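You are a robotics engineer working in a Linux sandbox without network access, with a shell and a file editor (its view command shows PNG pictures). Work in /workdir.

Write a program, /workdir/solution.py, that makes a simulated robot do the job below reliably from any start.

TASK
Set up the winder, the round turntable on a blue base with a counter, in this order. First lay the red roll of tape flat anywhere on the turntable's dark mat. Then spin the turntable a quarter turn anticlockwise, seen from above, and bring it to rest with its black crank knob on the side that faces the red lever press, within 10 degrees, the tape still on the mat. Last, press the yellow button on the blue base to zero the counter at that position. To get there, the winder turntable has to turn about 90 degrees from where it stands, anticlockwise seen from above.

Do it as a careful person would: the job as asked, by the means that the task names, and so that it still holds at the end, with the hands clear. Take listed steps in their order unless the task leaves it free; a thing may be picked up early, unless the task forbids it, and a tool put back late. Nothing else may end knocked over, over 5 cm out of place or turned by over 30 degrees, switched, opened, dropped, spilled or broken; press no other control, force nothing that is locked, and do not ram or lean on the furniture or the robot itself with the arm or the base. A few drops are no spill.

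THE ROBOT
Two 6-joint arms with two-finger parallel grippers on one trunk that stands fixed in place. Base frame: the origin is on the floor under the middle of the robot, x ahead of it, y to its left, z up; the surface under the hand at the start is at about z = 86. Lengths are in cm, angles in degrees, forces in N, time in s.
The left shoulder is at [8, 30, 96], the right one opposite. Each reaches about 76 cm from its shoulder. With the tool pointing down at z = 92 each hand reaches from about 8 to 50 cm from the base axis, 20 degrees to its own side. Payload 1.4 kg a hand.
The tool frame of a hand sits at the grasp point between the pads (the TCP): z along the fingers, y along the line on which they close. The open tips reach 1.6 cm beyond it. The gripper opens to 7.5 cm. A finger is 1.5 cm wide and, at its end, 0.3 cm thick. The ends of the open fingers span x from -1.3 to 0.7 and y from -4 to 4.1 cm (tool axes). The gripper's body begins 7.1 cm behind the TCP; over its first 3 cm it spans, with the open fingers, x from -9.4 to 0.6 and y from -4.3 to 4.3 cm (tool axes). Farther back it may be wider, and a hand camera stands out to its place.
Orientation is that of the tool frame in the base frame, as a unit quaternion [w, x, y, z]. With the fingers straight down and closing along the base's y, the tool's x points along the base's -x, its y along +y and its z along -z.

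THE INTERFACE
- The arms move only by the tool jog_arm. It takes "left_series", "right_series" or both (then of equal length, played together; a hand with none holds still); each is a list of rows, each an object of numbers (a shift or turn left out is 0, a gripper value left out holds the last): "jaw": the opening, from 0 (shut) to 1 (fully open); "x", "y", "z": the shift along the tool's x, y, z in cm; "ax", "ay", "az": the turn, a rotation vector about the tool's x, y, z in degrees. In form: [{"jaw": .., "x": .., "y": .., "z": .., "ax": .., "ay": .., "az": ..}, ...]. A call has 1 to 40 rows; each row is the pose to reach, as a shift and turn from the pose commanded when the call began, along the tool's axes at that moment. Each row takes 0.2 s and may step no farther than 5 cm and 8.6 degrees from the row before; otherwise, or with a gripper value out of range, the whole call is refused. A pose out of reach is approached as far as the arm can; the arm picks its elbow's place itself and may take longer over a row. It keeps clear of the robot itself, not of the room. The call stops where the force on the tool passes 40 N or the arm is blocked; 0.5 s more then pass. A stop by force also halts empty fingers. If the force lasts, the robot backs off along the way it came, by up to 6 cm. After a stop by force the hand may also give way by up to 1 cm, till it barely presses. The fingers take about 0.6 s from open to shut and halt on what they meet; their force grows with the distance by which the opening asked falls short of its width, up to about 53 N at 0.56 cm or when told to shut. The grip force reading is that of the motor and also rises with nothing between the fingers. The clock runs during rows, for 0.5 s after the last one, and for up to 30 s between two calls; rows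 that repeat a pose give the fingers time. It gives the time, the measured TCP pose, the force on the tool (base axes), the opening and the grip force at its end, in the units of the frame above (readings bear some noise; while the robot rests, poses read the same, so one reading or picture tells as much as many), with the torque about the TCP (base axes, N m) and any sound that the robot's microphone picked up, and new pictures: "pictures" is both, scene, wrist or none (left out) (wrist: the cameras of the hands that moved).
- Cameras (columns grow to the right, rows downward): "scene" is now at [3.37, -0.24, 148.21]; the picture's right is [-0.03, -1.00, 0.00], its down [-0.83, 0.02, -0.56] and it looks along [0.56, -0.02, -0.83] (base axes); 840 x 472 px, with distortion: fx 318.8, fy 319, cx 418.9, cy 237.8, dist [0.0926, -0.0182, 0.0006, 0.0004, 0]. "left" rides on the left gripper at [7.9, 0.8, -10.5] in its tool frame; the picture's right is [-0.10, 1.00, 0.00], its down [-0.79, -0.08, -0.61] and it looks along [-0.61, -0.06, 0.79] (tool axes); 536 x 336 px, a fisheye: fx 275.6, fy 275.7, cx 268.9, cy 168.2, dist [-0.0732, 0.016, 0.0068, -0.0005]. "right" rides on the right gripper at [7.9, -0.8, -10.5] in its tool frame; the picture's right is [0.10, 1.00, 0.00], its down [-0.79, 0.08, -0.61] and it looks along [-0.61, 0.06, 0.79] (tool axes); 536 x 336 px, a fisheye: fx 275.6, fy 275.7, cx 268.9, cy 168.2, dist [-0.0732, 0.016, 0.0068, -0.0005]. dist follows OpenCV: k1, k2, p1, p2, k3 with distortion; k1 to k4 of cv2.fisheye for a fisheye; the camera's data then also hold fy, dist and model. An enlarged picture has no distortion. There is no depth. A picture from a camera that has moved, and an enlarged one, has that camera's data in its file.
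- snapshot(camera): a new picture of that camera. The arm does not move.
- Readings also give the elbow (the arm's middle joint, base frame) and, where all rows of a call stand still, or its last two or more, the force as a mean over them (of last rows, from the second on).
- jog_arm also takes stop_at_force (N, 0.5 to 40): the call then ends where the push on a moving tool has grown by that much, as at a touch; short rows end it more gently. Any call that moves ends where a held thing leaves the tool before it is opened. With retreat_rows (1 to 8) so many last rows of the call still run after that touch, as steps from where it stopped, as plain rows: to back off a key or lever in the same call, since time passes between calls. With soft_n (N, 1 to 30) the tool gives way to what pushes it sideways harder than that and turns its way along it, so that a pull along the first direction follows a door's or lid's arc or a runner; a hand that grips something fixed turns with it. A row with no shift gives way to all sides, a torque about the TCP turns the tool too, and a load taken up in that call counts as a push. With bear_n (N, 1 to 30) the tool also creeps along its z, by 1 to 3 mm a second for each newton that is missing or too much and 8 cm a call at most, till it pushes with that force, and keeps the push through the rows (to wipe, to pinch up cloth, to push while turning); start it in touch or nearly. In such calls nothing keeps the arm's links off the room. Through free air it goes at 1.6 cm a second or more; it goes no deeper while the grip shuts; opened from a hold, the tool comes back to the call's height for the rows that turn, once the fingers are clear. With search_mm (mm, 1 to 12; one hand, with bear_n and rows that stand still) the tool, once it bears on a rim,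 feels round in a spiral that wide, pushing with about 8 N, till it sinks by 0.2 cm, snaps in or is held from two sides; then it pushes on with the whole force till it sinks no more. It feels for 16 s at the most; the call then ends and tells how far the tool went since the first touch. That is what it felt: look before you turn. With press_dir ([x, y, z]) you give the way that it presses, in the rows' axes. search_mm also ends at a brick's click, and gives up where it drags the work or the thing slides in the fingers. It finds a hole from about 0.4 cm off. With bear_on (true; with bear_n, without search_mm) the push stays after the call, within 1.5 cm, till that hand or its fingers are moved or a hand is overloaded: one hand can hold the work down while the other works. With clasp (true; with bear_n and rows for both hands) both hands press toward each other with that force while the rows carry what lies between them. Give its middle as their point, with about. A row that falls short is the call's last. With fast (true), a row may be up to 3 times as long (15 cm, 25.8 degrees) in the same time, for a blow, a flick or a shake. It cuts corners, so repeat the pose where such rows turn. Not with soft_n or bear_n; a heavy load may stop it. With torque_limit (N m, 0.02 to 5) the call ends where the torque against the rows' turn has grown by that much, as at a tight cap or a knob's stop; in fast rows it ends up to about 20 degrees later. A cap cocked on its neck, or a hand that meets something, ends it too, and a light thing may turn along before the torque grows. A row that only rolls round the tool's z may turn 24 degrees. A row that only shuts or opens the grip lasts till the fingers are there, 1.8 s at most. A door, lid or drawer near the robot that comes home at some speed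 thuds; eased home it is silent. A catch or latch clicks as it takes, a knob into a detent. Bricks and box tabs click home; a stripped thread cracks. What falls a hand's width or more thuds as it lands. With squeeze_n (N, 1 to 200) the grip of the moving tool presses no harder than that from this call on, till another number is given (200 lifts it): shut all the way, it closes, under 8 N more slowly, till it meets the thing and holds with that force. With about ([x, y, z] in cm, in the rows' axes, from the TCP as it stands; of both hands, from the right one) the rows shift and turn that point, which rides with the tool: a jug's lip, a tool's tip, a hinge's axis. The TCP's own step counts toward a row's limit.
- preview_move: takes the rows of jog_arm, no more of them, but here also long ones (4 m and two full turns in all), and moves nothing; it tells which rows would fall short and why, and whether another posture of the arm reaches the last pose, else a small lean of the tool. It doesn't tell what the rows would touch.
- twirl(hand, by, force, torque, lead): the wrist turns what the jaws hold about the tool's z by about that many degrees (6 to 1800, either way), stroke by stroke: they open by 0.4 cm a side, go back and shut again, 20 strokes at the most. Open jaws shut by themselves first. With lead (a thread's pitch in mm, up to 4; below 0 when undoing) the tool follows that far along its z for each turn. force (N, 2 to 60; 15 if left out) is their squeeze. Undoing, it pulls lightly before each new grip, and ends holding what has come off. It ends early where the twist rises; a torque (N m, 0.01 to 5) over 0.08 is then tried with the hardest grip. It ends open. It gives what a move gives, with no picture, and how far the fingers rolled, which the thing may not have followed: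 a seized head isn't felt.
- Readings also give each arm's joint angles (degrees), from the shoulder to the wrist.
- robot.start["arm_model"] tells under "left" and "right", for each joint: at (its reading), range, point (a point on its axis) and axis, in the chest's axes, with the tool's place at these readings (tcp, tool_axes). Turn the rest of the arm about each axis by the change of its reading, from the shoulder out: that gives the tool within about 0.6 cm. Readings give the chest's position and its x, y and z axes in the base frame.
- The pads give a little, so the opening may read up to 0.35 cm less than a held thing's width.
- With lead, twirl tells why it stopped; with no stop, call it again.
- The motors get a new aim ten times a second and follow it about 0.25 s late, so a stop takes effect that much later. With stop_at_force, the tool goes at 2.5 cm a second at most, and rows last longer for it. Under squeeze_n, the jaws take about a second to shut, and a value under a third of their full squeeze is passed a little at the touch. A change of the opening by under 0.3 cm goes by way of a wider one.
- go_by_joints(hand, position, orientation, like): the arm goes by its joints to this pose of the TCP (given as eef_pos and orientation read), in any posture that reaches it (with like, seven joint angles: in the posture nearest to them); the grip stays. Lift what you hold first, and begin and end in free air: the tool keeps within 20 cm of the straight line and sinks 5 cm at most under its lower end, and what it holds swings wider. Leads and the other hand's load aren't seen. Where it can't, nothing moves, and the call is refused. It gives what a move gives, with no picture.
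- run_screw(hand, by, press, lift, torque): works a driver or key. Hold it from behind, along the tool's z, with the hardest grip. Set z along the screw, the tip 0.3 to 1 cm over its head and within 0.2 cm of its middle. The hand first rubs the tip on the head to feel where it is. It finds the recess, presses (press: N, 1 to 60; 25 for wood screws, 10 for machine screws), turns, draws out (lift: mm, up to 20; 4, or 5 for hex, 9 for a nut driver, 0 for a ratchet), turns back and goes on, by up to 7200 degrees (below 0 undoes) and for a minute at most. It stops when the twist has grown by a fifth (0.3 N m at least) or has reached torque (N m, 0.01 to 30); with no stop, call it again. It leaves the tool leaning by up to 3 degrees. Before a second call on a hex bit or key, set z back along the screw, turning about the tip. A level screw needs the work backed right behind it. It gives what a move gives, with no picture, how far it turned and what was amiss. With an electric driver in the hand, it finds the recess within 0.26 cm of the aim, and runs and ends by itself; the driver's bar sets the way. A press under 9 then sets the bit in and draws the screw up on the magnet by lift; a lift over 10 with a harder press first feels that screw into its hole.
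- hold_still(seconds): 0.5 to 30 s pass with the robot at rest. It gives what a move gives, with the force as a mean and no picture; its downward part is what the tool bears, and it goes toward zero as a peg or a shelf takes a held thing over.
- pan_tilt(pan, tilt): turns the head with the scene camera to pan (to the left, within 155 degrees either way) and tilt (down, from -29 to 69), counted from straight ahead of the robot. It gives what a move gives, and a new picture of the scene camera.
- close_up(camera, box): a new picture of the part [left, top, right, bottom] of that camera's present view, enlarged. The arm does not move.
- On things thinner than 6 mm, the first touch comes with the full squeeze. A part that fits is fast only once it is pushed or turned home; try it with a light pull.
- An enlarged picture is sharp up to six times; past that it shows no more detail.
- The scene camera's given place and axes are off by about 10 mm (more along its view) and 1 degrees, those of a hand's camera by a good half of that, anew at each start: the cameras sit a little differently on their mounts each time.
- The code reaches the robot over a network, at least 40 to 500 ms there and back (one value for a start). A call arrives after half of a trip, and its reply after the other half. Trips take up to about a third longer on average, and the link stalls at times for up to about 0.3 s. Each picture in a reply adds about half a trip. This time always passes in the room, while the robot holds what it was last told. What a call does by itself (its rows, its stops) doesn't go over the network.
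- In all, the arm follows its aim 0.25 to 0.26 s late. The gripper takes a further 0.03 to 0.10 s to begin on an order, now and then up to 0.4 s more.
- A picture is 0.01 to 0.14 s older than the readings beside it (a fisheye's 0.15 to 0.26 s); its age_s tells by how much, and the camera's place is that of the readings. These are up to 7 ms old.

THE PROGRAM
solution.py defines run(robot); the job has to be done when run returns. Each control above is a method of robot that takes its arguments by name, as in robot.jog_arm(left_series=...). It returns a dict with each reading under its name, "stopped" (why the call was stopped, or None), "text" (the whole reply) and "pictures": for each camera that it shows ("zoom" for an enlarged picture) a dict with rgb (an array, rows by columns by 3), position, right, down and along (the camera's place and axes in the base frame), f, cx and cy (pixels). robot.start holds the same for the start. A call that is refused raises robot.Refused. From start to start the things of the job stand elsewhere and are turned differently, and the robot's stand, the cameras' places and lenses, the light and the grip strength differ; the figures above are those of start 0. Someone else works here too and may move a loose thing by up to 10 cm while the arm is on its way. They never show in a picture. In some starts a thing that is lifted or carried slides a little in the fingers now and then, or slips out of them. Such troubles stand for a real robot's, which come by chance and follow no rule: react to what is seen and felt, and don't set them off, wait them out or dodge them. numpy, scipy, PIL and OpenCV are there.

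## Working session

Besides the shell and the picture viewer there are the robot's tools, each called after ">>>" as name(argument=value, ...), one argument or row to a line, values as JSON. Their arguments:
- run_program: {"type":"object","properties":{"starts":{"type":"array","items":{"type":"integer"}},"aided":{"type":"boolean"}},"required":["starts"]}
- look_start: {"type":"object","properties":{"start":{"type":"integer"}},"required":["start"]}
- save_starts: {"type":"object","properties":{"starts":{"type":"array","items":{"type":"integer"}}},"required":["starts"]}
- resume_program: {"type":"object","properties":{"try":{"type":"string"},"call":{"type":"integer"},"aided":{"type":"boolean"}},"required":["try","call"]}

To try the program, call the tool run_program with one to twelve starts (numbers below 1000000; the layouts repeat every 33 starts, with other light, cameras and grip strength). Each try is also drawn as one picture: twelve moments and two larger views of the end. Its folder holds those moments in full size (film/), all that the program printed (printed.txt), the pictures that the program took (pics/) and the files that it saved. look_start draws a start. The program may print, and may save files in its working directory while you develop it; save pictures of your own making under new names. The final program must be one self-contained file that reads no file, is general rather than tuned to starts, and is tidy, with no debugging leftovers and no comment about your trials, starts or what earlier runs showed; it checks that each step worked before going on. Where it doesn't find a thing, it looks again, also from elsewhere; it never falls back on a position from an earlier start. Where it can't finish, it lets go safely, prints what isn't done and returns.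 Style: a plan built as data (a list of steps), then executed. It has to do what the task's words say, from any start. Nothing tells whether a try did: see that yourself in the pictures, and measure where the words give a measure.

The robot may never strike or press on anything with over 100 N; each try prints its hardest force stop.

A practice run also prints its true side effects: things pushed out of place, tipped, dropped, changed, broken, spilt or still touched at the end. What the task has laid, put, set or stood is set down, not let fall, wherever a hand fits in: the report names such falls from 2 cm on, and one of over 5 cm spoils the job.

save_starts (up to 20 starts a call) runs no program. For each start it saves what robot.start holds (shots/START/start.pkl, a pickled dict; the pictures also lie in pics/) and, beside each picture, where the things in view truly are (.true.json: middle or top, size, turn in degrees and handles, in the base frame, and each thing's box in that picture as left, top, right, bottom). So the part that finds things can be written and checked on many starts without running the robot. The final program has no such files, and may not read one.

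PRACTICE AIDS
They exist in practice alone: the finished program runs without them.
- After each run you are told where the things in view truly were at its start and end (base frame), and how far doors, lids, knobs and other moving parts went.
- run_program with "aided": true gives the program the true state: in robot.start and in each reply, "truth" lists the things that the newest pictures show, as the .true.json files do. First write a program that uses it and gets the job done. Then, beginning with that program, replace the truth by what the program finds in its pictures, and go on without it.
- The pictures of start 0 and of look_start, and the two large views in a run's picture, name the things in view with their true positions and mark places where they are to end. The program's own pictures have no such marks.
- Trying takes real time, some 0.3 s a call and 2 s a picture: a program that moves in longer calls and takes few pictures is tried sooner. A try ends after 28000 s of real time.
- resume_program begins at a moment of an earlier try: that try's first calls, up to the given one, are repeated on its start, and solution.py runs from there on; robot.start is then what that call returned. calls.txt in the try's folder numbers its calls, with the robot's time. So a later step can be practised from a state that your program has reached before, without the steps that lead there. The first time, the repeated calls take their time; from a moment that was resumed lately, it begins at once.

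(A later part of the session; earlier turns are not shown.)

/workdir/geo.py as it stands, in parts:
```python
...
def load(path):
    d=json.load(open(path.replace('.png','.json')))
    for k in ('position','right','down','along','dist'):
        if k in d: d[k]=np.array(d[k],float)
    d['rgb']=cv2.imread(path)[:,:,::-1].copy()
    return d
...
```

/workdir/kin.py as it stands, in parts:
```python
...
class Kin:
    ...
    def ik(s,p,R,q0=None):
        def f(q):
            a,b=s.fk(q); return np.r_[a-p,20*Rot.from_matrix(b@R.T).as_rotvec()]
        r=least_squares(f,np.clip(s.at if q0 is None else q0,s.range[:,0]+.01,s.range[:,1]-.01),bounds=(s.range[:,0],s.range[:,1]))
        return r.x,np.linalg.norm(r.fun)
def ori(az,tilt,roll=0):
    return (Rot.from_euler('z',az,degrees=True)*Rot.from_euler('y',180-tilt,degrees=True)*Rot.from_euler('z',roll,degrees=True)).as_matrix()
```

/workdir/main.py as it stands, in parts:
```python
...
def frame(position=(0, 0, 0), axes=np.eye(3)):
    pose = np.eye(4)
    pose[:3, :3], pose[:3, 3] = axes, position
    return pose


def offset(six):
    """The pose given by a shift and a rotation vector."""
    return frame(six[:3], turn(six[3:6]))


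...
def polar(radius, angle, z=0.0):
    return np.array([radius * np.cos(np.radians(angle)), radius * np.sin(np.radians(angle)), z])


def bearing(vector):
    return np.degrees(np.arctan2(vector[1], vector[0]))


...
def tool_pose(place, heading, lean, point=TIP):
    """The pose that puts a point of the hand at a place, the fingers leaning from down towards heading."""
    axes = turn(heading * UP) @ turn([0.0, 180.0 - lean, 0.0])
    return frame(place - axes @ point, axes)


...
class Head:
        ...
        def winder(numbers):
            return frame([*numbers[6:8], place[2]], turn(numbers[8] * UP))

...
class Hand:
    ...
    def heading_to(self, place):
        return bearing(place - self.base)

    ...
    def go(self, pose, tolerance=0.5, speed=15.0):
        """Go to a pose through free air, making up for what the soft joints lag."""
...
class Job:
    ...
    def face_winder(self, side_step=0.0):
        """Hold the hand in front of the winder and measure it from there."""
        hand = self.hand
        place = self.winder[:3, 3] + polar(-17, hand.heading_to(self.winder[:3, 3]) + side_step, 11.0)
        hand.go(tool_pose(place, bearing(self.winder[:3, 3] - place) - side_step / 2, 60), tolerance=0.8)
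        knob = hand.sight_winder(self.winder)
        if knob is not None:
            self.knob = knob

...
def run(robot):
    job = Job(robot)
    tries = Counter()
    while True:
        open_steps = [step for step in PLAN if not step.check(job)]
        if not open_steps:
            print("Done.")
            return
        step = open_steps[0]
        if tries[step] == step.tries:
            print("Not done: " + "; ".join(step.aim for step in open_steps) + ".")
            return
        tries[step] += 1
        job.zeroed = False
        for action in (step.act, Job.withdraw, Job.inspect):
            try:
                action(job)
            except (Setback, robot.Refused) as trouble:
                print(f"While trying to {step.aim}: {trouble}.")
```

View /workdir/v/a.png

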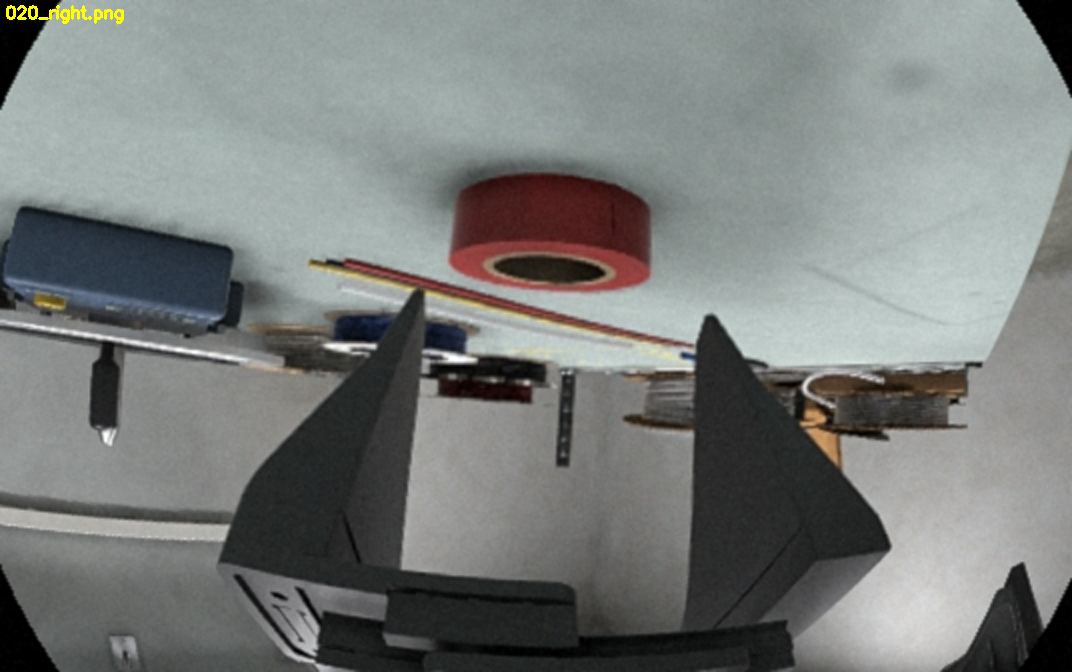

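View /workdir/runs/007_start3/pics/030_right.png

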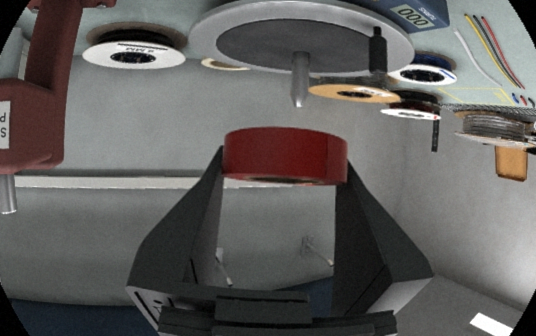

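```bash
cd /workdir && python - <<'E'
s=open('main.py').read()
s=s.replace("""polar(-17, hand.heading_to(self.winder[:3, 3]) + side_step, 11.0)
        hand.go(tool_pose(place, bearing(self.winder[:3, 3] - place) - side_step / 2, 60), tolerance=0.8)""","""polar(-23, hand.heading_to(self.winder[:3, 3]) + side_step, 9.5)
        hand.go(tool_pose(place, bearing(self.winder[:3, 3] - place) - side_step / 2, 53), tolerance=0.8)""")
s=s.replace("""                print(f"While trying to {step.aim}: {trouble}.")""","""                print(f"While trying to {step.aim}: {trouble}.")
                return""")
open('main.py','w').write(s)
E
cat main.py devtail.py > solution.py
```

```text
(no output)
```

>>> run_program(
  starts=[3],
)

```text
start 3: the program ran to its end; ended at 276 s after 150 calls; force stops 0; side effects: none; picture: runs/008_start3/film.png
truly, at the start (base frame, cm): insulating tape middle [43.7, -1.6, 86.9], turned -83.0 degrees; winder mat top [77.0, -7.0, 91.3], turned -90.0 degrees; winder turntable middle [76.8, -7.0, 91.0], turned to 0.0 degrees (shut 0.0, open 360.0); counter reset button middle [60.9, -10.5, 89.7], slid to -0.0 (shut 0.0, open 0.3); test splice middle [57.7, -34.0, 86.8], turned -94.0 degrees; red cut wire middle [57.3, 20.5, 86.2]; black cut wire middle [58.2, 19.8, 86.2]; yellow cut wire middle [59.1, 19.1, 86.2]; cut length of spiral wrap middle [62.9, 20.5, 86.3]; test splice middle [57.7, -49.0, 86.8], turned -89.0 degrees; black cut heat-shrink sleeve middle [56.7, 50.5, 86.4]; red cut heat-shrink sleeve middle [59.0, 48.5, 86.4]; press ram middle [66.5, -37.0, 101.5], slid to -0.0 (shut 0.0, open 3.8); blue tubing reel middle [74.5, 18.0, 87.4], turned -90.0 degrees; press lever middle [66.8, -40.6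, 114.0], turned to -0.0 degrees (shut 0.0, open 70.0)
truly, at the end (base frame, cm): insulating tape middle [83.6, -10.2, 92.3], turned -2.0 degrees; winder mat top [77.0, -7.0, 91.3], turned 7.0 degrees; winder turntable middle [77.0, -7.2, 91.0], turned to 97.3 degrees (shut 0.0, open 360.0); counter reset button middle [60.9, -10.5, 89.7], slid to -0.0 (shut 0.0, open 0.3); test splice middle [57.7, -34.0, 86.8], turned -94.0 degrees; test splice middle [57.7, -49.0, 86.8], turned -89.0 degrees; press ram middle [66.5, -37.0, 101.5], slid to -0.0 (shut 0.0, open 3.8); black cut heat-shrink sleeve middle [56.7, 50.5, 86.4]; red cut wire middle [57.3, 20.5, 86.2]; red cut heat-shrink sleeve middle [59.0, 48.5, 86.4]; black cut wire middle [58.2, 19.8, 86.2]; press lever middle [66.8, -40.6, 114.0], turned to -0.0 degrees (shut 0.0, open 70.0); blue cut heat-shrink sleeve middle [61.3, 46.5, 86.4]; yellow cut wire middle [59.1, 19.1, 86.2]; cut length of spiral wrap middle [62.9, 20.5, 86.3]
truly, parts that move: winder turntable turns from 0 (shut) to 360 (open) degrees: 0 at the start, -8 to 101.2 on the way, 97.3 at the end; counter reset button slides from 0 (shut) to 3 (open) mm: -0 at the start, -0 to -0 on the way, -0 at the end; press ram slides from 0 (shut) to 38 (open) mm: -0 at the start, -0 to -0 on the way, -0 at the end; press lever turns from 0 (shut) to 70 (open) degrees: -0 at the start, -0 to -0 on the way, -0 at the end
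Not done: turn the knob a quarter turn, to the press; press the yellow button.
```

```bash
cd /workdir; cat runs/008_start3/notes.txt | cut -c1-170 | sed -n 24,110p
```

```text
  #20 33.0 r 3 [44.0, -2.25, 86.97] F [-3.2, -2.4, -0.4] w 6.12 el 112.3 
  #21 35.1 r 7 [43.8, -2.46, 90.27] F [-0.3, -0.6, -1.6] w 6.12 el 107.9 
  #22 36.7 r 4 [44.04, -2.16, 91.63] F [1.0, 0.8, -3.5] w 6.12 el 106.4 
  #23 40.0 r 13 [54.59, -22.01, 102.25] F [-5.1, -0.1, -2.6] w 6.12 el 91.9 
  #24 41.3 r 3 [54.78, -22.07, 101.32] F [-4.5, -0.9, -1.0] w 6.12 el 91.9 
  #25 snapshot {'camera': 'right'}
sight_winder [-3.03 -1.51  0.47  1.41 -2.45  3.18] [0.88 1.  ] knob 179.76846513770036 [0.69] [ 52.31 -23.56 102.16] head 21.4 lean 53.1
  #26 snapshot {'camera': 'right'}
sight_held_tape [0.17 0.   1.21]
  #27 44.8 r 7 [61.46, -17.61, 95.19] F [-4.3, -2.0, 0.4] w 6.12 el 89.7 
  #28 47.7 r 11 [72.68, -13.99, 96.12] F [6.5, 0.3, 3.4] w 6.12 el 34.7 
  #29 49.2 r 4 [72.06, -14.06, 93.91] F [4.1, 0.6, 0.7] w 6.12 el 37.5 
  #30 50.6 r 3 [72.01, -14.03, 93.64] F [2.7, -0.2, 1.3] w 6.12 el 38.5 
  #31 51.9 r 3 [72.0, -14.04, 93.66] F [4.4, 0.6, -0.4] w 6.12 el 38.7 
  #32 53.6 r 5 [73.19, -13.58, 94.36] F [7.3, 1.3, 1.3] w 6.12 el 29.5 
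  #33 55.4 r 5 [73.35, -13.58, 93.16] F [-1.0, -0.6, 1.4] w 6.12 el 30.5 
  #34 56.9 r 3 [73.54, -13.56, 92.86] F [-11.7, -2.8, -0.7] w 6.12 el 28.5 
  #35 58.4 r 4 [73.56, -13.58, 92.86] F [-0.2, 0.8, 2.0] w 6.12 el 33.1 
lower [ 70.73 -15.13  93.  ] head 18.0 lean 60.0 miss [0.33 0.06 0.85] tip [ 72.12 -14.72  92.58]
  #36 60.0 r 3 [73.39, -13.62, 92.63] F [-0.5, -0.5, 1.9] w 7.51 el 33.0 
  #37 61.9 r 6 [71.54, -14.09, 92.39] F [1.7, 0.6, -1.7] w 7.51 el 39.6 
  #38 63.9 r 6 [71.58, -14.12, 95.01] F [7.6, 2.1, 0.5] w 7.51 el 38.1 
  #39 65.8 r 6 [64.78, -16.28, 98.67] F [1.9, 0.2, -0.2] w 7.51 el 73.5 
  #40 67.7 r 6 [57.08, -18.79, 99.77] F [4.7, 0.8, 1.8] w 7.51 el 98.0 
  #41 71.7 r 16 [28.51, -33.73, 103.05] F [1.4, 0.6, 0.2] w 7.51 el 109.9 
  #42 pan_tilt {'pan': 0, 'tilt': 48}
  #43 close_up {'camera': 'scene', 'box': [383, 136, 533, 251]}
inspect (array([75.47, -8.97, 91.3 ]), np.float64(-1.2)) knob 178.34141039521427 goal 269.95670863112457 Tape(place=array([ 70.9 , -14.86,  92.52]), axis=array([-0.01,  0
  #44 79.5 r 3 [28.5, -33.81, 103.07] F [0.6, 0.7, 0.3] w 0.0 el 109.9 
  #45 83.4 r 16 [54.5, -14.75, 101.42] F [-4.8, -1.2, -1.9] w 0.0 el 88.2 
  #46 snapshot {'camera': 'right'}
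sight_winder [-3.   -1.52  0.5   1.23 -2.57  3.74] [0.94 1.  ] knob 178.32026882448346 [0.75] [ 52.07 -16.21 102.35] head 16.5 lean 52.7
  #47 86.6 r 8 [60.42, -4.14, 98.61] F [-7.4, -3.8, -0.6] w 0.0 el 59.0 
  #48 89.0 r 8 [64.73, -2.48, 94.58] F [-2.3, -0.9, 0.6] w 0.0 el 37.6 
  #49 90.3 r 3 [64.78, -2.71, 93.94] F [-3.2, -1.0, 0.0] w 0.0 el 38.7 
  #50 92.0 r 5 [65.35, -2.58, 92.0] F [-5.4, -2.6, 0.2] w 0.0 el 35.5 
  #51 93.6 r 4 [65.96, -2.23, 91.95] F [-5.3, -1.3, -0.1] w 0.0 el 35.6 
lower [63.29 -3.72 92.55] head 20.9 lean 52.0 miss [0.26 0.15 0.37] tip [64.39 -3.25 91.48]
  #52 95.5 r 6 [66.75, -1.61, 91.77] F [5.2, 2.3, 3.5] w 0.0 el 40.2 
  #53 101.5 r 26 [65.5, -12.18, 91.78] F [5.4, 2.2, 2.8] w 0.0 el 63.2 
  #54 103.6 r 7 [64.42, -12.55, 94.1] F [-3.8, -0.2, -1.5] w 0.0 el 54.4 
  #55 105.1 r 4 [65.59, -12.33, 94.54] F [1.9, 1.4, 0.1] w 0.0 el 56.1 
  #56 107.1 r 6 [59.5, -14.28, 97.9] F [4.9, 2.0, 2.7] w 0.0 el 77.7 
  #57 108.8 r 5 [55.34, -14.79, 101.47] F [4.9, 0.7, 1.8] w 0.0 el 87.9 
  #58 snapshot {'camera': 'right'}
sight_winder [-2.91 -1.56  0.54  1.12 -2.44  3.67] [0.85 1.  ] knob 224.76053253346083 [0.89] [ 52.94 -16.22 102.41] head 17.4 lean 54.0
  #59 111.6 r 6 [58.44, -8.45, 98.85] F [-5.2, -2.9, -2.4] w 0.0 el 69.4 
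  #60 114.0 r 8 [62.93, -6.78, 93.84] F [-6.5, -2.8, -0.4] w 0.0 el 55.2 
  #61 115.3 r 3 [63.84, -6.57, 94.5] F [-6.6, -2.9, -1.7] w 0.0 el 51.2 
  #62 116.6 r 3 [63.45, -6.9, 93.3] F [1.5, 0.7, 0.6] w 0.0 el 53.8 
  #63 118.0 r 3 [63.43, -6.9, 93.53] F [1.4, 0.6, -1.0] w 0.0 el 53.2 
  #64 119.7 r 5 [64.24, -6.51, 93.32] F [-6.8, -2.0, -0.6] w 0.0 el 51.3 
  #65 121.2 r 4 [64.71, -6.41, 92.67] F [-6.0, -2.1, 0.1] w 0.0 el 51.2 
  #66 122.5 r 3 [64.46, -6.52, 92.2] F [-5.7, -2.1, -0.7] w 0.0 el 51.8 
  #67 124.1 r 4 [64.51, -6.54, 91.93] F [-3.8, -0.9, 1.0] w 0.0 el 52.0 
lower [62.1  -7.94 92.58] head 16.8 lean 50.0 miss [0.08 0.   0.31] tip [62.98 -7.7  91.41]
  #68 126.0 r 6 [65.02, -6.03, 91.81] F [4.1, 1.9, 4.6] w 0.0 el 54.2 
  #69 131.8 r 25 [67.46, -15.74, 91.83] F [-7.5, -0.5, 1.0] w 0.0 el 54.8 
  #70 133.9 r 7 [66.82, -16.09, 94.38] F [-6.5, -1.2, -1.2] w 0.0 el 42.5 
  #71 135.6 r 5 [61.7, -17.78, 97.11] F [6.4, 1.8, 1.0] w 0.0 el 68.3 
  #72 137.0 r 3 [61.56, -17.63, 98.15] F [6.2, 1.3, 1.7] w 0.0 el 69.5 
  #73 138.9 r 6 [54.85, -14.66, 101.38] F [5.2, 1.4, 1.5] w 0.0 el 88.3 
  #74 snapshot {'camera': 'right'}
sight_winder [-2.95 -1.55  0.58  1.09 -2.4   3.66] [0.9 1. ] knob 264.4646057724731 [0.66] [ 52.42 -16.11 102.34] head 17.3 lean 53.2
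  #75 141.4 r 5 [59.0, -12.69, 98.98] F [-6.4, -2.8, -2.1] w 0.0 el 74.3 
  #76 143.7 r 8 [63.43, -11.21, 93.9] F [-8.4, -2.5, -1.6] w 0.0 el 61.2 
  #77 145.5 r 5 [64.96, -10.71, 92.41] F [-6.7, -2.0, -0.7] w 0.0 el 57.4 
  #78 147.0 r 4 [65.07, -10.77, 91.93] F [8.0, 3.2, 2.9] w 0.0 el 59.3 
lower [ 62.42 -12.29  92.58] head 16.8 lean 50.0 miss [0.28 0.13 0.34] tip [ 63.5  -11.91  91.45]
  #79 148.9 r 6 [65.62, -10.63, 91.77] F [3.8, 0.9, 4.1] w 0.0 el 61.2 
  #80 151.1 r 7 [65.83, -11.6, 91.75] F [-2.1, 0.1, -0.1] w 0.0 el 61.2 
  #81 153.2 r 7 [64.78, -12.01, 94.46] F [-7.5, -2.0, -1.1] w 0.0 el 50.7 
  #82 154.7 r 4 [65.84, -11.71, 93.98] F [3.1, 1.9, 1.9] w 0.0 el 54.5 
  #83 156.7 r 6 [59.83, -13.64, 97.94] F [4.9, 1.5, 0.8] w 0.0 el 73.9 
  #84 158.4 r 5 [54.94, -14.77, 101.35] F [5.2, 1.3, 1.5] w 0.0 el 87.2 
  #85 snapshot {'camera': 'right'}
sight_winder [-2.92 -1.54  0.53  1.19 -2.5   3.68] [0.87 1.  ] knob 265.2747210212061 [0.83] [ 52.57 -16.22 102.25] head 16.9 lean 52.7
  #86 161.0 r 5 [58.6, -12.77, 98.98] F [-5.5, -2.3, -1.7] w 0.0 el 75.1 
  #87 163.3 r 8 [63.64, -11.21, 94.05] F [-6.2, -1.3, -1.1] w 0.0 el 60.3 
  #88 165.1 r 5 [64.64, -10.97, 92.13] F [-6.7, -2.3, -0.9] w 0.0 el 57.5 
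  #89 166.6 r 4 [65.18, -10.86, 92.1] F [1.5, 1.9, 2.1] w 0.0 el 58.9 
lower [ 62.44 -12.37  92.58] head 16.8 lean 50.0 miss [0.42 0.12 0.49] tip [ 63.67 -12.01  91.6 ]
  #90 168.6 r 6 [65.59, -10.7, 91.78] F [3.0, 0.5, 3.1] w 0.0 el 61.3 
  #91 170.5 r 6 [65.62, -11.46, 91.82] F [-4.0, 0.1, 0.6] w 0.0 el 61.0 
  #92 172.6 r 7 [64.86, -11.8, 94.52] F [-6.9, -1.8, -1.4] w 0.0 el 50.0 
  #93 174.4 r 5 [59.43, -13.79, 97.39] F [4.3, 2.5, 0.6] w 0.0 el 73.7 
  #94 176.1 r 5 [55.05, -14.55, 101.29] F [4.3, 1.5, 0.6] w 0.0 el 87.1 
```

View /workdir/runs/008_start3/film.png

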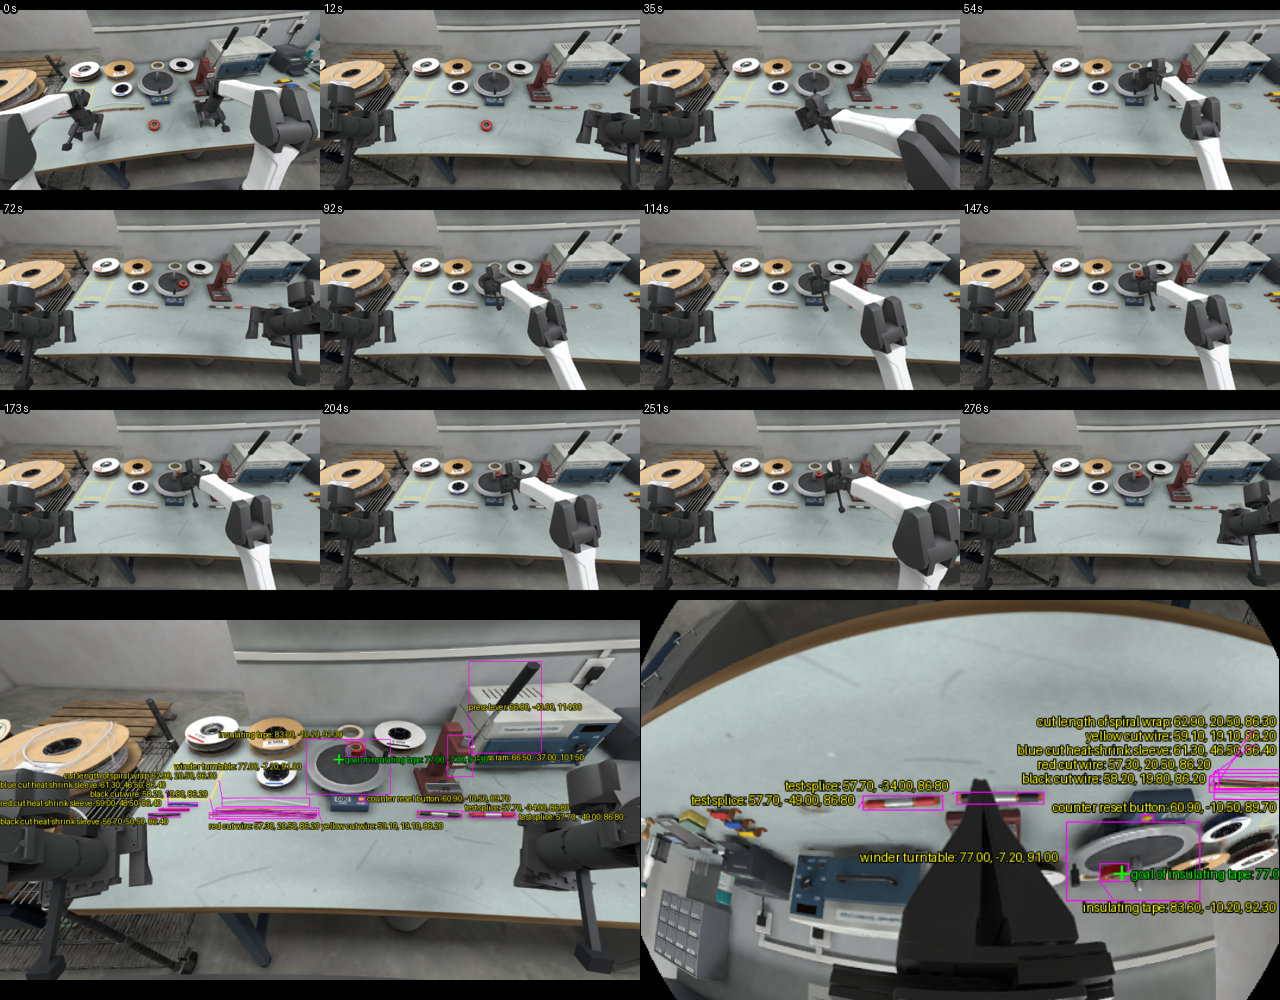

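```bash
cd /workdir && grep -E "sight_winder|inspect|^lower" runs/008_start3/notes.txt | cut -c1-190 | sed -n 8,60p; cat runs/008_start3/calls.txt | sed -n 50,56p | cut -c1-300; ls runs/008_start3/
```

```text
sight_winder [-2.91 -1.56  0.54  1.12 -2.44  3.67] [0.85 1.  ] knob 224.76053253346083 [0.89] [ 52.94 -16.22 102.41] head 17.4 lean 54.0
lower [62.1  -7.94 92.58] head 16.8 lean 50.0 miss [0.08 0.   0.31] tip [62.98 -7.7  91.41]
sight_winder [-2.95 -1.55  0.58  1.09 -2.4   3.66] [0.9 1. ] knob 264.4646057724731 [0.66] [ 52.42 -16.11 102.34] head 17.3 lean 53.2
lower [ 62.42 -12.29  92.58] head 16.8 lean 50.0 miss [0.28 0.13 0.34] tip [ 63.5  -11.91  91.45]
sight_winder [-2.92 -1.54  0.53  1.19 -2.5   3.68] [0.87 1.  ] knob 265.2747210212061 [0.83] [ 52.57 -16.22 102.25] head 16.9 lean 52.7
lower [ 62.44 -12.37  92.58] head 16.8 lean 50.0 miss [0.42 0.12 0.49] tip [ 63.67 -12.01  91.6 ]
sight_winder [-2.97 -1.53  0.58  1.14 -2.43  3.7 ] [0.87 1.  ] knob 262.9733058838611 [0.62] [ 52.62 -15.98 102.24] head 16.6 lean 52.8
lower [ 62.38 -12.13  92.58] head 16.8 lean 50.0 miss [0.09 0.04 0.31] tip [ 63.26 -11.85  91.41]
sight_winder [-2.94 -1.53  0.56  1.14 -2.46  3.69] [0.85 1.  ] knob 266.5943793729482 [0.54] [ 52.59 -16.17 102.23] head 16.7 lean 52.7
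lower [ 62.48 -12.51  92.58] head 16.8 lean 50.0 miss [0.39 0.12 0.57] tip [ 63.67 -12.14  91.68]
inspect (array([75.47, -8.97, 91.3 ]), np.float64(-1.2)) knob 281.1705870468218 goal 269.95670863112457 Tape(place=array([ 81.98, -11.84,  92.52]), axis=array([-0.  , -0.01,  1.  ])) [ 6.52 
sight_winder [-2.99 -1.52  0.52  1.17 -2.56  3.79] [0.85 1.  ] knob 280.89948858534353 [0.81] [ 51.95 -16.12 102.22] head 16.3 lean 52.6
lower [ 62.98 -14.01  92.58] head 16.8 lean 50.0 miss [0.26 0.07 0.38] tip [ 64.04 -13.7   91.48]
sight_winder [-3.01 -1.29  0.56  1.02 -2.43  3.58] [0.88 1.  ] knob 263.53893514691146 [0.72] [ 52.35 -15.23 102.2 ] head 17.1 lean 52.9
lower [ 62.39 -12.19  92.58] head 16.8 lean 50.0 miss [0.32 0.11 0.36] tip [ 63.52 -11.83  91.47]
sight_winder [-2.96 -1.51  0.52  1.15 -2.51  3.65] [0.88 1.  ] knob 267.7259957509005 [0.71] [ 52.55 -16.61 102.11] head 16.9 lean 52.3
inspect (array([75.47, -8.97, 91.3 ]), np.float64(-1.2)) knob 277.13805110399386 goal 269.95670863112457 Tape(place=array([ 81.94, -12.29,  92.39]), axis=array([-0.01, -0.01,  1.  ])) [ 6.51
50 92.0 s jog_arm
51 93.6 s jog_arm
52 95.5 s jog_arm
53 101.5 s jog_arm
54 103.6 s jog_arm
55 105.1 s jog_arm
56 107.1 s jog_arm
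calls.txt
film
film.png
log.pkl
notes.txt
pics
printed.txt
solution.py
```

```bash
cd /workdir && cat > solution.py <<'E'
import pickle, numpy as np
def run(robot):
    log = pickle.load(open('/workdir/runs/008_start3/log.pkl','rb'))
    def ang(r):
        for t in (r['truth']['things'] if isinstance(r['truth'], dict) else r['truth']):
            if t['name']=='winder turntable': return t['now']
    def show(tag, r): print(tag, r['t'], ang(r), r['right_eef_pos'], r['right_contact_force'])
    r = robot.snapshot(camera='scene'); print(list(r.keys())); print(ang(r))
    for i in range(2): show('hold', robot.hold_still(seconds=0.5))
    for n in (54,55,56):
        show('call%d'%n, robot.jog_arm(**log[n][1]))
    for i in range(8): show('hold', robot.hold_still(seconds=1.0))
    r = robot.snapshot(camera='scene'); print(ang(r))
E
```

```text
(no output)
```

>>> resume_program(
  try="008_start3",
  call=53,
  aided=true,
)

```text
start 3: the program ran to its end; ended at 124 s after 15 calls; force stops 0; side effects: none; picture: runs/009_start3/film.png
truly, at the start (base frame, cm): insulating tape middle [43.7, -1.6, 86.9], turned -83.0 degrees; winder mat top [77.0, -7.0, 91.3], turned -90.0 degrees; winder turntable middle [76.8, -7.0, 91.0], turned to 0.0 degrees (shut 0.0, open 360.0); counter reset button middle [60.9, -10.5, 89.7], slid to -0.0 (shut 0.0, open 0.3); test splice middle [57.7, -34.0, 86.8], turned -94.0 degrees; red cut wire middle [57.3, 20.5, 86.2]; black cut wire middle [58.2, 19.8, 86.2]; yellow cut wire middle [59.1, 19.1, 86.2]; cut length of spiral wrap middle [62.9, 20.5, 86.3]; test splice middle [57.7, -49.0, 86.8], turned -89.0 degrees; black cut heat-shrink sleeve middle [56.7, 50.5, 86.4]; red cut heat-shrink sleeve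 middle [59.0, 48.5, 86.4]; press ram middle [66.5, -37.0, 101.5], slid to -0.0 (shut 0.0, open 3.8); blue tubing reel middle [74.5, 18.0, 87.4], turned -90.0 degrees; press lever middle [66.8, -40.6, 114.0], turned to -0.0 degrees (shut 0.0, open 70.0)
truly, at the end (base frame, cm): insulating tape middle [78.5, -14.2, 92.3], turned -55.0 degrees; winder mat top [77.0, -7.0, 91.3], turned -46.0 degrees; winder turntable middle [76.8, -7.1, 91.0], turned to 44.4 degrees (shut 0.0, open 360.0); counter reset button middle [60.9, -10.5, 89.7], slid to -0.0 (shut 0.0, open 0.3); test splice middle [57.7, -34.0, 86.8], turned -94.0 degrees; press ram middle [66.5, -37.0, 101.5], slid to -0.0 (shut 0.0, open 3.8); press lever middle [66.8, -40.6, 114.0], turned to -0.0 degrees (shut 0.0, open 70.0); yellow cut wire middle [59.1, 19.1, 86.2]; black cut wire middle [58.2, 19.8, 86.2]; red cut wire middle [57.3, 20.5, 86.2]; cut length of spiral wrap middle [62.9, 20.5, 86.3]; test splice middle [57.7, -49.0, 86.8], turned -89.0 degrees; blue tubing reel middle [74.5, 18.0, 87.4], turned -90.0 degrees; black cut heat-shrink sleeve middle [56.7, 50.5, 86.4]; red cut heat-shrink sleeve middle [59.0, 48.5, 86.4]; blue cut heat-shrink sleeve middle [61.3, 46.5, 86.4]
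truly, parts that move: winder turntable turns from 0 (shut) to 360 (open) degrees: 0 at the start, -8 to 44.4 on the way, 44.4 at the end; counter reset button slides from 0 (shut) to 3 (open) mm: -0 at the start, -0 to -0 on the way, -0 at the end; press ram slides from 0 (shut) to 38 (open) mm: -0 at the start, -0 to -0 on the way, -0 at the end; press lever turns from 0 (shut) to 70 (open) degrees: -0 at the start, -0 to -0 on the way, -0 at the end
['stopped', 'text', 'taken', 'truth', 'pictures']
44.4
hold 103.1 44.4 [65.49, -12.17, 91.79] [5.7, 2.3, 2.3]
hold 104.3 44.4 [65.49, -12.18, 91.79] [5.8, 2.5, 3.2]
call54 106.4 44.4 [64.51, -12.58, 94.18] [-2.4, -1.6, -1.5]
call55 107.9 44.4 [65.61, -12.34, 94.67] [3.5, 1.9, 0.3]
call56 109.9 44.4 [59.57, -14.28, 97.87] [8.7, 3.0, 1.2]
hold 111.6 44.4 [59.56, -14.28, 97.84] [5.0, 1.9, 1.2]
hold 113.3 44.4 [59.56, -14.29, 97.84] [5.0, 1.4, 0.4]
hold 115.0 44.4 [59.55, -14.3, 97.84] [5.2, 2.3, 1.1]
hold 116.8 44.4 [59.55, -14.3, 97.84] [5.2, 2.1, 1.0]
hold 118.5 44.4 [59.55, -14.31, 97.84] [5.0, 2.1, 0.0]
hold 120.2 44.4 [59.54, -14.32, 97.84] [4.7, 1.5, 1.0]
hold 121.9 44.4 [59.54, -14.33, 97.84] [3.8, 0.8, 0.1]
hold 123.6 44.4 [59.54, -14.33, 97.84] [4.7, 2.7, 0.6]
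44.4
```

```bash
cd /workdir && cat kin.py | head -70; python - <<'E'
import pickle,numpy as np
st=pickle.load(open('shots/0/start.pkl','rb'))
m=st['arm_model']['right']
for k,v in m.items(): print(k,v)
E
```

```text
import pickle,numpy as np
from scipy.spatial.transform import Rotation as Rot
from scipy.optimize import least_squares
np.set_printoptions(precision=2,suppress=True,linewidth=160)
class Kin:
    def __init__(s,start,side):
        m=start['arm_model'][side]; idx=[0,1,3,4,5,6]
        s.at=np.array(m['at'])[idx]; s.range=np.array(m['range'])[idx]
        s.pt=np.array(m['point'])[idx]+start['chest position']; s.ax=np.array(m['axis'])[idx]; s.ax/=np.linalg.norm(s.ax,axis=1)[:,None]
        s.tcp=np.array(m['tcp'])+start['chest position']; s.R=np.array(m['tool_axes']).T
    def fk(s,q,allp=False):
        R=np.eye(3); t=np.zeros(3); pts=[]
        for a,p,d in zip(s.ax,s.pt,np.radians(q-s.at)):
            pts.append(R@p+t)
            Rj=Rot.from_rotvec(a*d).as_matrix()
            t=t+R@(p-Rj@p); R=R@Rj
        return (R@s.tcp+t,R@s.R,np.array(pts)) if allp else (R@s.tcp+t,R@s.R)
    def ik(s,p,R,q0=None):
        def f(q):
            a,b=s.fk(q); return np.r_[a-p,20*Rot.from_matrix(b@R.T).as_rotvec()]
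        r=least_squares(f,np.clip(s.at if q0 is None else q0,s.range[:,0]+.01,s.range[:,1]-.01),bounds=(s.range[:,0],s.range[:,1]))
        return r.x,np.linalg.norm(r.fun)
def ori(az,tilt,roll=0):
    return (Rot.from_euler('z',az,degrees=True)*Rot.from_euler('y',180-tilt,degrees=True)*Rot.from_euler('z',roll,degrees=True)).as_matrix()
at [-0.25, 26.7, 0.0, 93.27, 60.55, 90.32, -0.28]
range [[-148.0, 173.0], [-88.0, 118.0], [0.0, 0.0], [2.0, 175.0], [-88.0, 88.0], [2.0, 178.0], [-118.0, 118.0]]
point [[6.0, -30.0, -4.09], [8.0, -30.01, 0.0], [8.0, -30.01, 0.0], [19.86, -30.06, 23.58], [44.08, -30.17, 16.54], [47.97, -30.19, 9.11], [43.98, -30.19, 5.61]]
axis [[0.0, 0.0, 1.0], [0.0044, 1.0, 0.0], [0.0, 0.0, 0.0], [0.0044, 1.0, 0.0], [0.0044, 1.0, 0.0], [-1.0, 0.0044, 0.0092], [-0.0092, -0.0055, -0.9999]]
slides [False, False, False, False, False, False, False]
tcp [39.46, -30.26, -7.45]
tool_axes [[-1.0, -0.0004, 0.0092], [-0.0004, 1.0, -0.0055], [-0.0092, -0.0055, -0.9999]]
```

```bash
cd /workdir && cat > t8.py <<'E'
import pickle,sys,numpy as np
from kin import *
import main as M
log=pickle.load(open(sys.argv[1],'rb')); side=sys.argv[2]
st=log[0][2]; K=Kin(st,side)
w,*xyz=st[side+'_orientation']
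C=M.frame(np.array(st[side+'_eef_pos'])+[0,0,0.0],Rot.from_quat([*xyz,w]).as_matrix())
q=None; prev=None
for i,(n,k,r) in enumerate(log):
    if n=='jog_arm' and side+'_series' in k:
        row=k[side+'_series'][-1]
        C=C@M.offset([row.get(a,0) for a in ('x','y','z','ax','ay','az')])
        qr=np.array(r[side+'_joint angles'])[[0,1,3,4,5,6]]
        qc,res=K.ik(C[:3,3],C[:3,:3],qr)
        if prev is not None and i<int(sys.argv[3]): print(i,'dq',qr-prev,'lag',qc-qr,'res %.2f'%res,'dpos',C[:3,3]-r[side+'_eef_pos'])
        prev=qr
E
python - <<'E'
import re
s=open('/workdir/t8.py').read().replace("from kin import *","from kin import *\nnp.set_printoptions(precision=1,suppress=True,linewidth=200,formatter={'float':lambda x:'%5.1f'%x})")
open('/workdir/t8.py','w').write(s)
E
python t8.py runs/008_start3/log.pkl right 72
python - <<'E'
import pickle,numpy as np
from kin import *
st=pickle.load(open('/workdir/shots/0/start.pkl','rb')); K=Kin(st,'right')
for lean in (25,35,46):
  for z in (87.5,93):
    ok=[]
    for r in range(12,50,1):
        q,res=K.ik(np.array([6+r,-30,z]),ori(0,lean))
        if res<0.05: ok.append(r)
    print(lean,z,ok[0], K.ik(np.array([6+ok[0],-30,z]),ori(0,lean))[0])
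E
```

```text
6 dq [-15.0 -51.0  27.9  -5.0  -0.2   0.4] lag [  0.1  -0.1   0.3   0.5  -0.1  -0.2] res 0.00 dpos [ -0.3   0.1  -0.2]
9 dq [  0.0   0.0   0.0   0.0   0.0   0.0] lag [  0.1  -0.1   0.3   0.5  -0.1  -0.2] res 0.00 dpos [ -0.3   0.1  -0.2]
10 dq [ 52.5  25.8  14.7 -58.9   0.3   1.0] lag [ -0.0   0.5  -0.7  -0.5  -0.2  -0.5] res 0.00 dpos [  0.3   0.3   0.2]
11 dq [ -0.3   0.8  -1.2  -0.5  -0.3  -1.2] lag [ -0.3   0.5  -0.9  -0.3   0.0  -0.4] res 0.00 dpos [  0.5   0.1   0.3]
13 dq [ -0.3  13.8  -9.5  -2.0   0.8  -1.4] lag [ -0.1   0.6  -0.6  -0.4   0.5  -0.4] res 0.00 dpos [  0.5   0.0   0.1]
14 dq [  0.0   0.1   0.0  -0.4   0.5   0.0] lag [ -0.1   0.5   0.0  -0.6   0.3  -0.3] res 0.00 dpos [  0.2  -0.0  -0.2]
15 dq [  0.0   0.0   0.4  -0.7   0.0   0.0] lag [ -0.0   0.5   0.3  -0.2   0.1  -0.3] res 0.00 dpos [ -0.1  -0.1  -0.4]
16 dq [  0.0   0.0   0.3   0.0   0.0   0.0] lag [ -0.0   0.4   0.3   0.1  -0.2  -0.2] res 0.00 dpos [ -0.2  -0.2  -0.4]
18 dq [  0.1   6.8  -2.8  -2.5   0.0   0.0] lag [ -0.0   0.6  -0.7  -0.2  -0.1  -0.1] res 0.00 dpos [  0.3   0.2   0.0]
19 dq [ -0.1   1.0  -0.6  -1.0   0.0   0.0] lag [ -0.1   0.5  -0.3  -1.0  -0.2  -0.1] res 0.00 dpos [  0.3   0.2  -0.0]
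20 dq [  0.0   0.1  -0.3  -0.3  -0.1  -0.1] lag [ -0.1   0.4  -0.0  -0.7  -0.1  -0.0] res 0.00 dpos [  0.2   0.1  -0.1]
21 dq [  0.0  -3.3  -4.4   8.7   0.0   0.0] lag [ -0.1  -0.8  -1.0   0.4  -0.1  -0.0] res 0.00 dpos [  0.3   0.3   1.2]
22 dq [  0.1  -0.9  -1.5   1.5   0.0   0.0] lag [ -0.0  -1.0  -0.6   0.0   0.0   0.0] res 0.00 dpos [  0.3   0.2   1.1]
23 dq [-30.8  -4.3 -14.5  11.8 -14.5 -11.0] lag [ -0.1   0.2  -0.1  -0.5  -0.1  -0.2] res 0.00 dpos [  0.2  -0.1   0.0]
24 dq [  0.1   1.2   0.0  -0.1   0.3  -0.5] lag [ -0.1   0.2   0.0  -0.5   0.2  -0.4] res 0.00 dpos [  0.2  -0.1  -0.1]
27 dq [  5.2  14.5  -2.2 -19.1   6.3   5.4] lag [ -0.0   0.6  -0.6  -1.2   0.0   0.4] res 0.00 dpos [  0.6   0.1   0.3]
28 dq [  1.2  31.7 -55.0  20.0   0.9   1.6] lag [  0.1   0.7   0.4  -0.4   0.0   0.3] res 0.00 dpos [ -0.0   0.1  -1.0]
29 dq [  0.1   0.1   2.8  -0.1  -0.1   0.1] lag [  0.1   0.1   0.7  -0.8   0.2   0.1] res 0.00 dpos [ -0.0   0.1  -0.4]
30 dq [  0.0  -0.2   1.0  -0.7   0.1  -0.1] lag [  0.2  -0.4   0.1  -0.4   0.2   0.1] res 0.00 dpos [  0.0   0.1   0.5]
31 dq [  0.0  -0.1   0.2  -0.2   0.1   0.0] lag [  0.2  -1.0  -0.1  -0.3   0.2   0.0] res 0.00 dpos [  0.1   0.2   1.4]
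32 dq [  0.2   4.6  -9.2   2.8   0.1   0.0] lag [  0.1   0.5  -0.2  -0.6   0.1  -0.0] res 0.00 dpos [  0.1   0.1  -0.3]
33 dq [  0.0   0.7   1.0  -1.5   0.0   0.0] lag [  0.0   1.1  -0.4  -0.1  -0.0  -0.1] res 0.00 dpos [  0.0   0.0  -0.9]
34 dq [  0.0   1.4  -2.0   0.7   0.0  -0.2] lag [ -0.0   0.1   1.3  -0.1  -0.1  -0.0] res 0.00 dpos [ -0.3  -0.0  -1.1]
35 dq [  0.0  -2.0   4.6  -3.5   0.0   0.0] lag [ -0.1   0.9   0.4   1.7  -0.2   0.3] res 0.00 dpos [ -0.7  -0.1  -1.9]
36 dq [  0.0   0.1  -0.1   0.7   0.0   0.0] lag [ -0.1   0.8   0.5   1.0  -0.2   0.3] res 0.00 dpos [ -0.5  -0.1  -1.7]
37 dq [ -0.2  -4.5   6.6   1.5  -0.3   0.0] lag [  0.0  -0.9  -0.3   0.9   0.1   0.3] res 0.00 dpos [ -0.2  -0.1   1.0]
38 dq [  0.1  -1.6  -1.5   1.4   0.2   0.2] lag [ -0.1  -1.1   0.5  -0.5   0.0   0.3] res 0.00 dpos [  0.0  -0.1   1.0]
39 dq [ -0.8 -24.3  35.4 -12.3  -0.6  -0.1] lag [ -0.2  -1.1   0.7  -0.3  -0.1  -0.1] res 0.00 dpos [ -0.2  -0.2   0.7]
40 dq [ -1.2 -18.6  24.5  -5.8  -0.9  -0.5] lag [ -0.2  -0.8   0.6  -0.5  -0.3  -0.2] res 0.00 dpos [ -0.1  -0.2   0.5]
41 dq [-20.1 -37.0  11.9  59.4   7.8   8.8] lag [ -0.1  -0.1  -0.3   0.3   0.1  -0.3] res 0.00 dpos [ -0.1  -0.1   0.2]
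44 dq [ -0.2  -0.1   0.0   0.0   0.0  -0.3] lag [  0.1  -0.0  -0.3   0.3   0.1  -0.0] res 0.00 dpos [ -0.1   0.0   0.2]
45 dq [ 27.2  37.9 -21.7 -42.9  -0.8  -4.0] lag [  0.2   0.9  -1.0  -0.5  -0.3  -0.5] res 0.00 dpos [  0.4   0.4   0.1]
47 dq [  8.6  23.6 -29.2   5.3   2.6   1.0] lag [  0.2   0.7  -0.6   0.3   0.3   0.1] res 0.00 dpos [  0.0   0.1  -0.3]
48 dq [ -0.3  16.8 -21.4   5.2   0.2   0.2] lag [ -0.1   0.7   0.2  -0.3   0.3   0.3] res 0.00 dpos [  0.1  -0.2  -0.9]
49 dq [ -0.2   0.1   1.1  -0.8  -0.1   0.2] lag [ -0.2   0.4   0.6  -0.4   0.3   0.2] res 0.00 dpos [  0.0  -0.2  -0.7]
50 dq [ -0.1   3.7  -3.2   0.4   0.1   0.0] lag [ -0.2   0.8  -0.1  -1.0   0.1   0.2] res 0.00 dpos [  0.4  -0.0  -0.5]
51 dq [  0.0   0.5   0.1  -2.3   0.0   0.1] lag [ -0.2   0.3   1.3  -1.3   0.0   0.1] res 0.00 dpos [  0.1  -0.2  -0.9]
52 dq [  0.0  -1.0   4.6  -6.9  -0.8   0.1] lag [ -0.2   1.0   0.8   1.9   0.8   0.0] res 0.00 dpos [ -0.7  -0.8  -2.2]
53 dq [ -9.4 -13.7  23.0  -5.8  -5.4  -6.1] lag [ -0.4   0.5   1.1   2.7   0.0  -0.6] res 0.00 dpos [ -1.2  -0.8  -1.9]
54 dq [  0.0   0.5  -8.8  12.7   0.0  -0.1] lag [ -0.3   0.2  -0.6   0.4   0.1  -0.5] res 0.00 dpos [  0.2  -0.3   0.2]
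55 dq [ -0.1  -0.2   1.7  -5.1  -0.1  -0.2] lag [ -0.1  -0.8   0.7  -0.8   0.2  -0.2] res 0.00 dpos [  0.1  -0.2   0.5]
56 dq [ -0.4 -17.7  21.6  -3.9  -0.7  -0.2] lag [ -0.4  -0.8   0.5  -0.6  -0.5  -0.5] res 0.00 dpos [  0.1  -0.2   0.6]
57 dq [  1.5 -11.8  10.2  -0.7   3.4   3.0] lag [  0.1  -0.7   0.2   0.5   0.2   0.5] res 0.00 dpos [ -0.3   0.0   0.3]
59 dq [  6.3  15.2 -18.5   6.9   4.8   4.8] lag [  0.2   0.6  -0.3   0.2   0.5   0.6] res 0.00 dpos [ -0.0   0.2  -0.4]
60 dq [ -0.3  14.8 -14.2   0.4   0.0   0.0] lag [ -0.0   1.5  -2.2   0.5   0.2   0.2] res 0.00 dpos [  0.5   0.1  -0.1]
61 dq [ -0.1   1.8  -4.0   1.0   0.0   0.0] lag [ -0.2   0.6  -0.0  -0.2   0.1  -0.1] res 0.00 dpos [  0.1  -0.2  -0.5]
62 dq [ -0.2  -0.3   2.6  -1.1   0.0   0.0] lag [ -0.1   0.0  -0.6   0.3  -0.2  -0.4] res 0.00 dpos [  0.1  -0.1   0.3]
63 dq [  0.0   0.0  -0.6   0.6  -0.2  -0.3] lag [ -0.1  -0.6  -0.2  -0.1  -0.2  -0.3] res 0.00 dpos [  0.2  -0.0   0.9]
64 dq [  0.0   1.7  -1.9  -0.9  -0.2  -0.1] lag [ -0.2   0.5  -0.1  -1.0  -0.2  -0.2] res 0.00 dpos [  0.4  -0.0  -0.2]
65 dq [ -0.1   1.0  -0.1  -1.4  -0.1  -0.1] lag [ -0.2   0.7  -0.0  -0.3   0.0  -0.0] res 0.00 dpos [  0.1  -0.2  -0.6]
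66 dq [  0.0   0.1   0.6   0.2   0.1   0.1] lag [ -0.1   0.7  -0.4   0.2   0.1  -0.0] res 0.00 dpos [  0.1  -0.2  -0.6]
67 dq [  0.0   0.2   0.2  -0.4   0.1   0.0] lag [ -0.1   0.6   0.5  -0.5   0.1   0.1] res 0.00 dpos [ -0.0  -0.2  -0.9]
68 dq [  0.2  -0.3   2.2  -4.2  -0.4   0.1] lag [ -0.3   1.2   1.2   0.5   0.5   0.0] res 0.00 dpos [ -0.6  -0.7  -2.3]
69 dq [-10.3  -0.8   0.6   1.4  -6.6  -7.1] lag [ -0.5   1.6  -0.1   2.6   0.2  -0.4] res 0.00 dpos [ -0.9  -0.8  -2.3]
70 dq [ -0.2   2.4 -12.3  13.4   0.0   0.0] lag [ -0.3   0.8  -0.9   0.7   0.2  -0.3] res 0.00 dpos [  0.1  -0.4  -0.4]
71 dq [ -0.6 -18.1  25.8  -8.6  -0.4  -0.6] lag [ -0.3  -1.0   0.7  -0.4  -0.4  -0.1] res 0.00 dpos [ -0.1  -0.1   0.7]
25 87.5 12 [ -0.   -54.13 158.64  50.49  90.    -0.01]
25 93 12 [ -0.   -52.6  145.84  61.76  90.    -0.01]
35 87.5 12 [ -0.   -70.68 163.06  52.61  90.    -0.01]
35 93 12 [ -0.   -65.48 150.14  60.33  90.    -0.01]
46 87.5 13 [ -0.   -87.17 167.44  53.73  90.    -0.01]
46 93 12 [ -0.01 -80.81 154.49  60.32  90.    -0.01]
```

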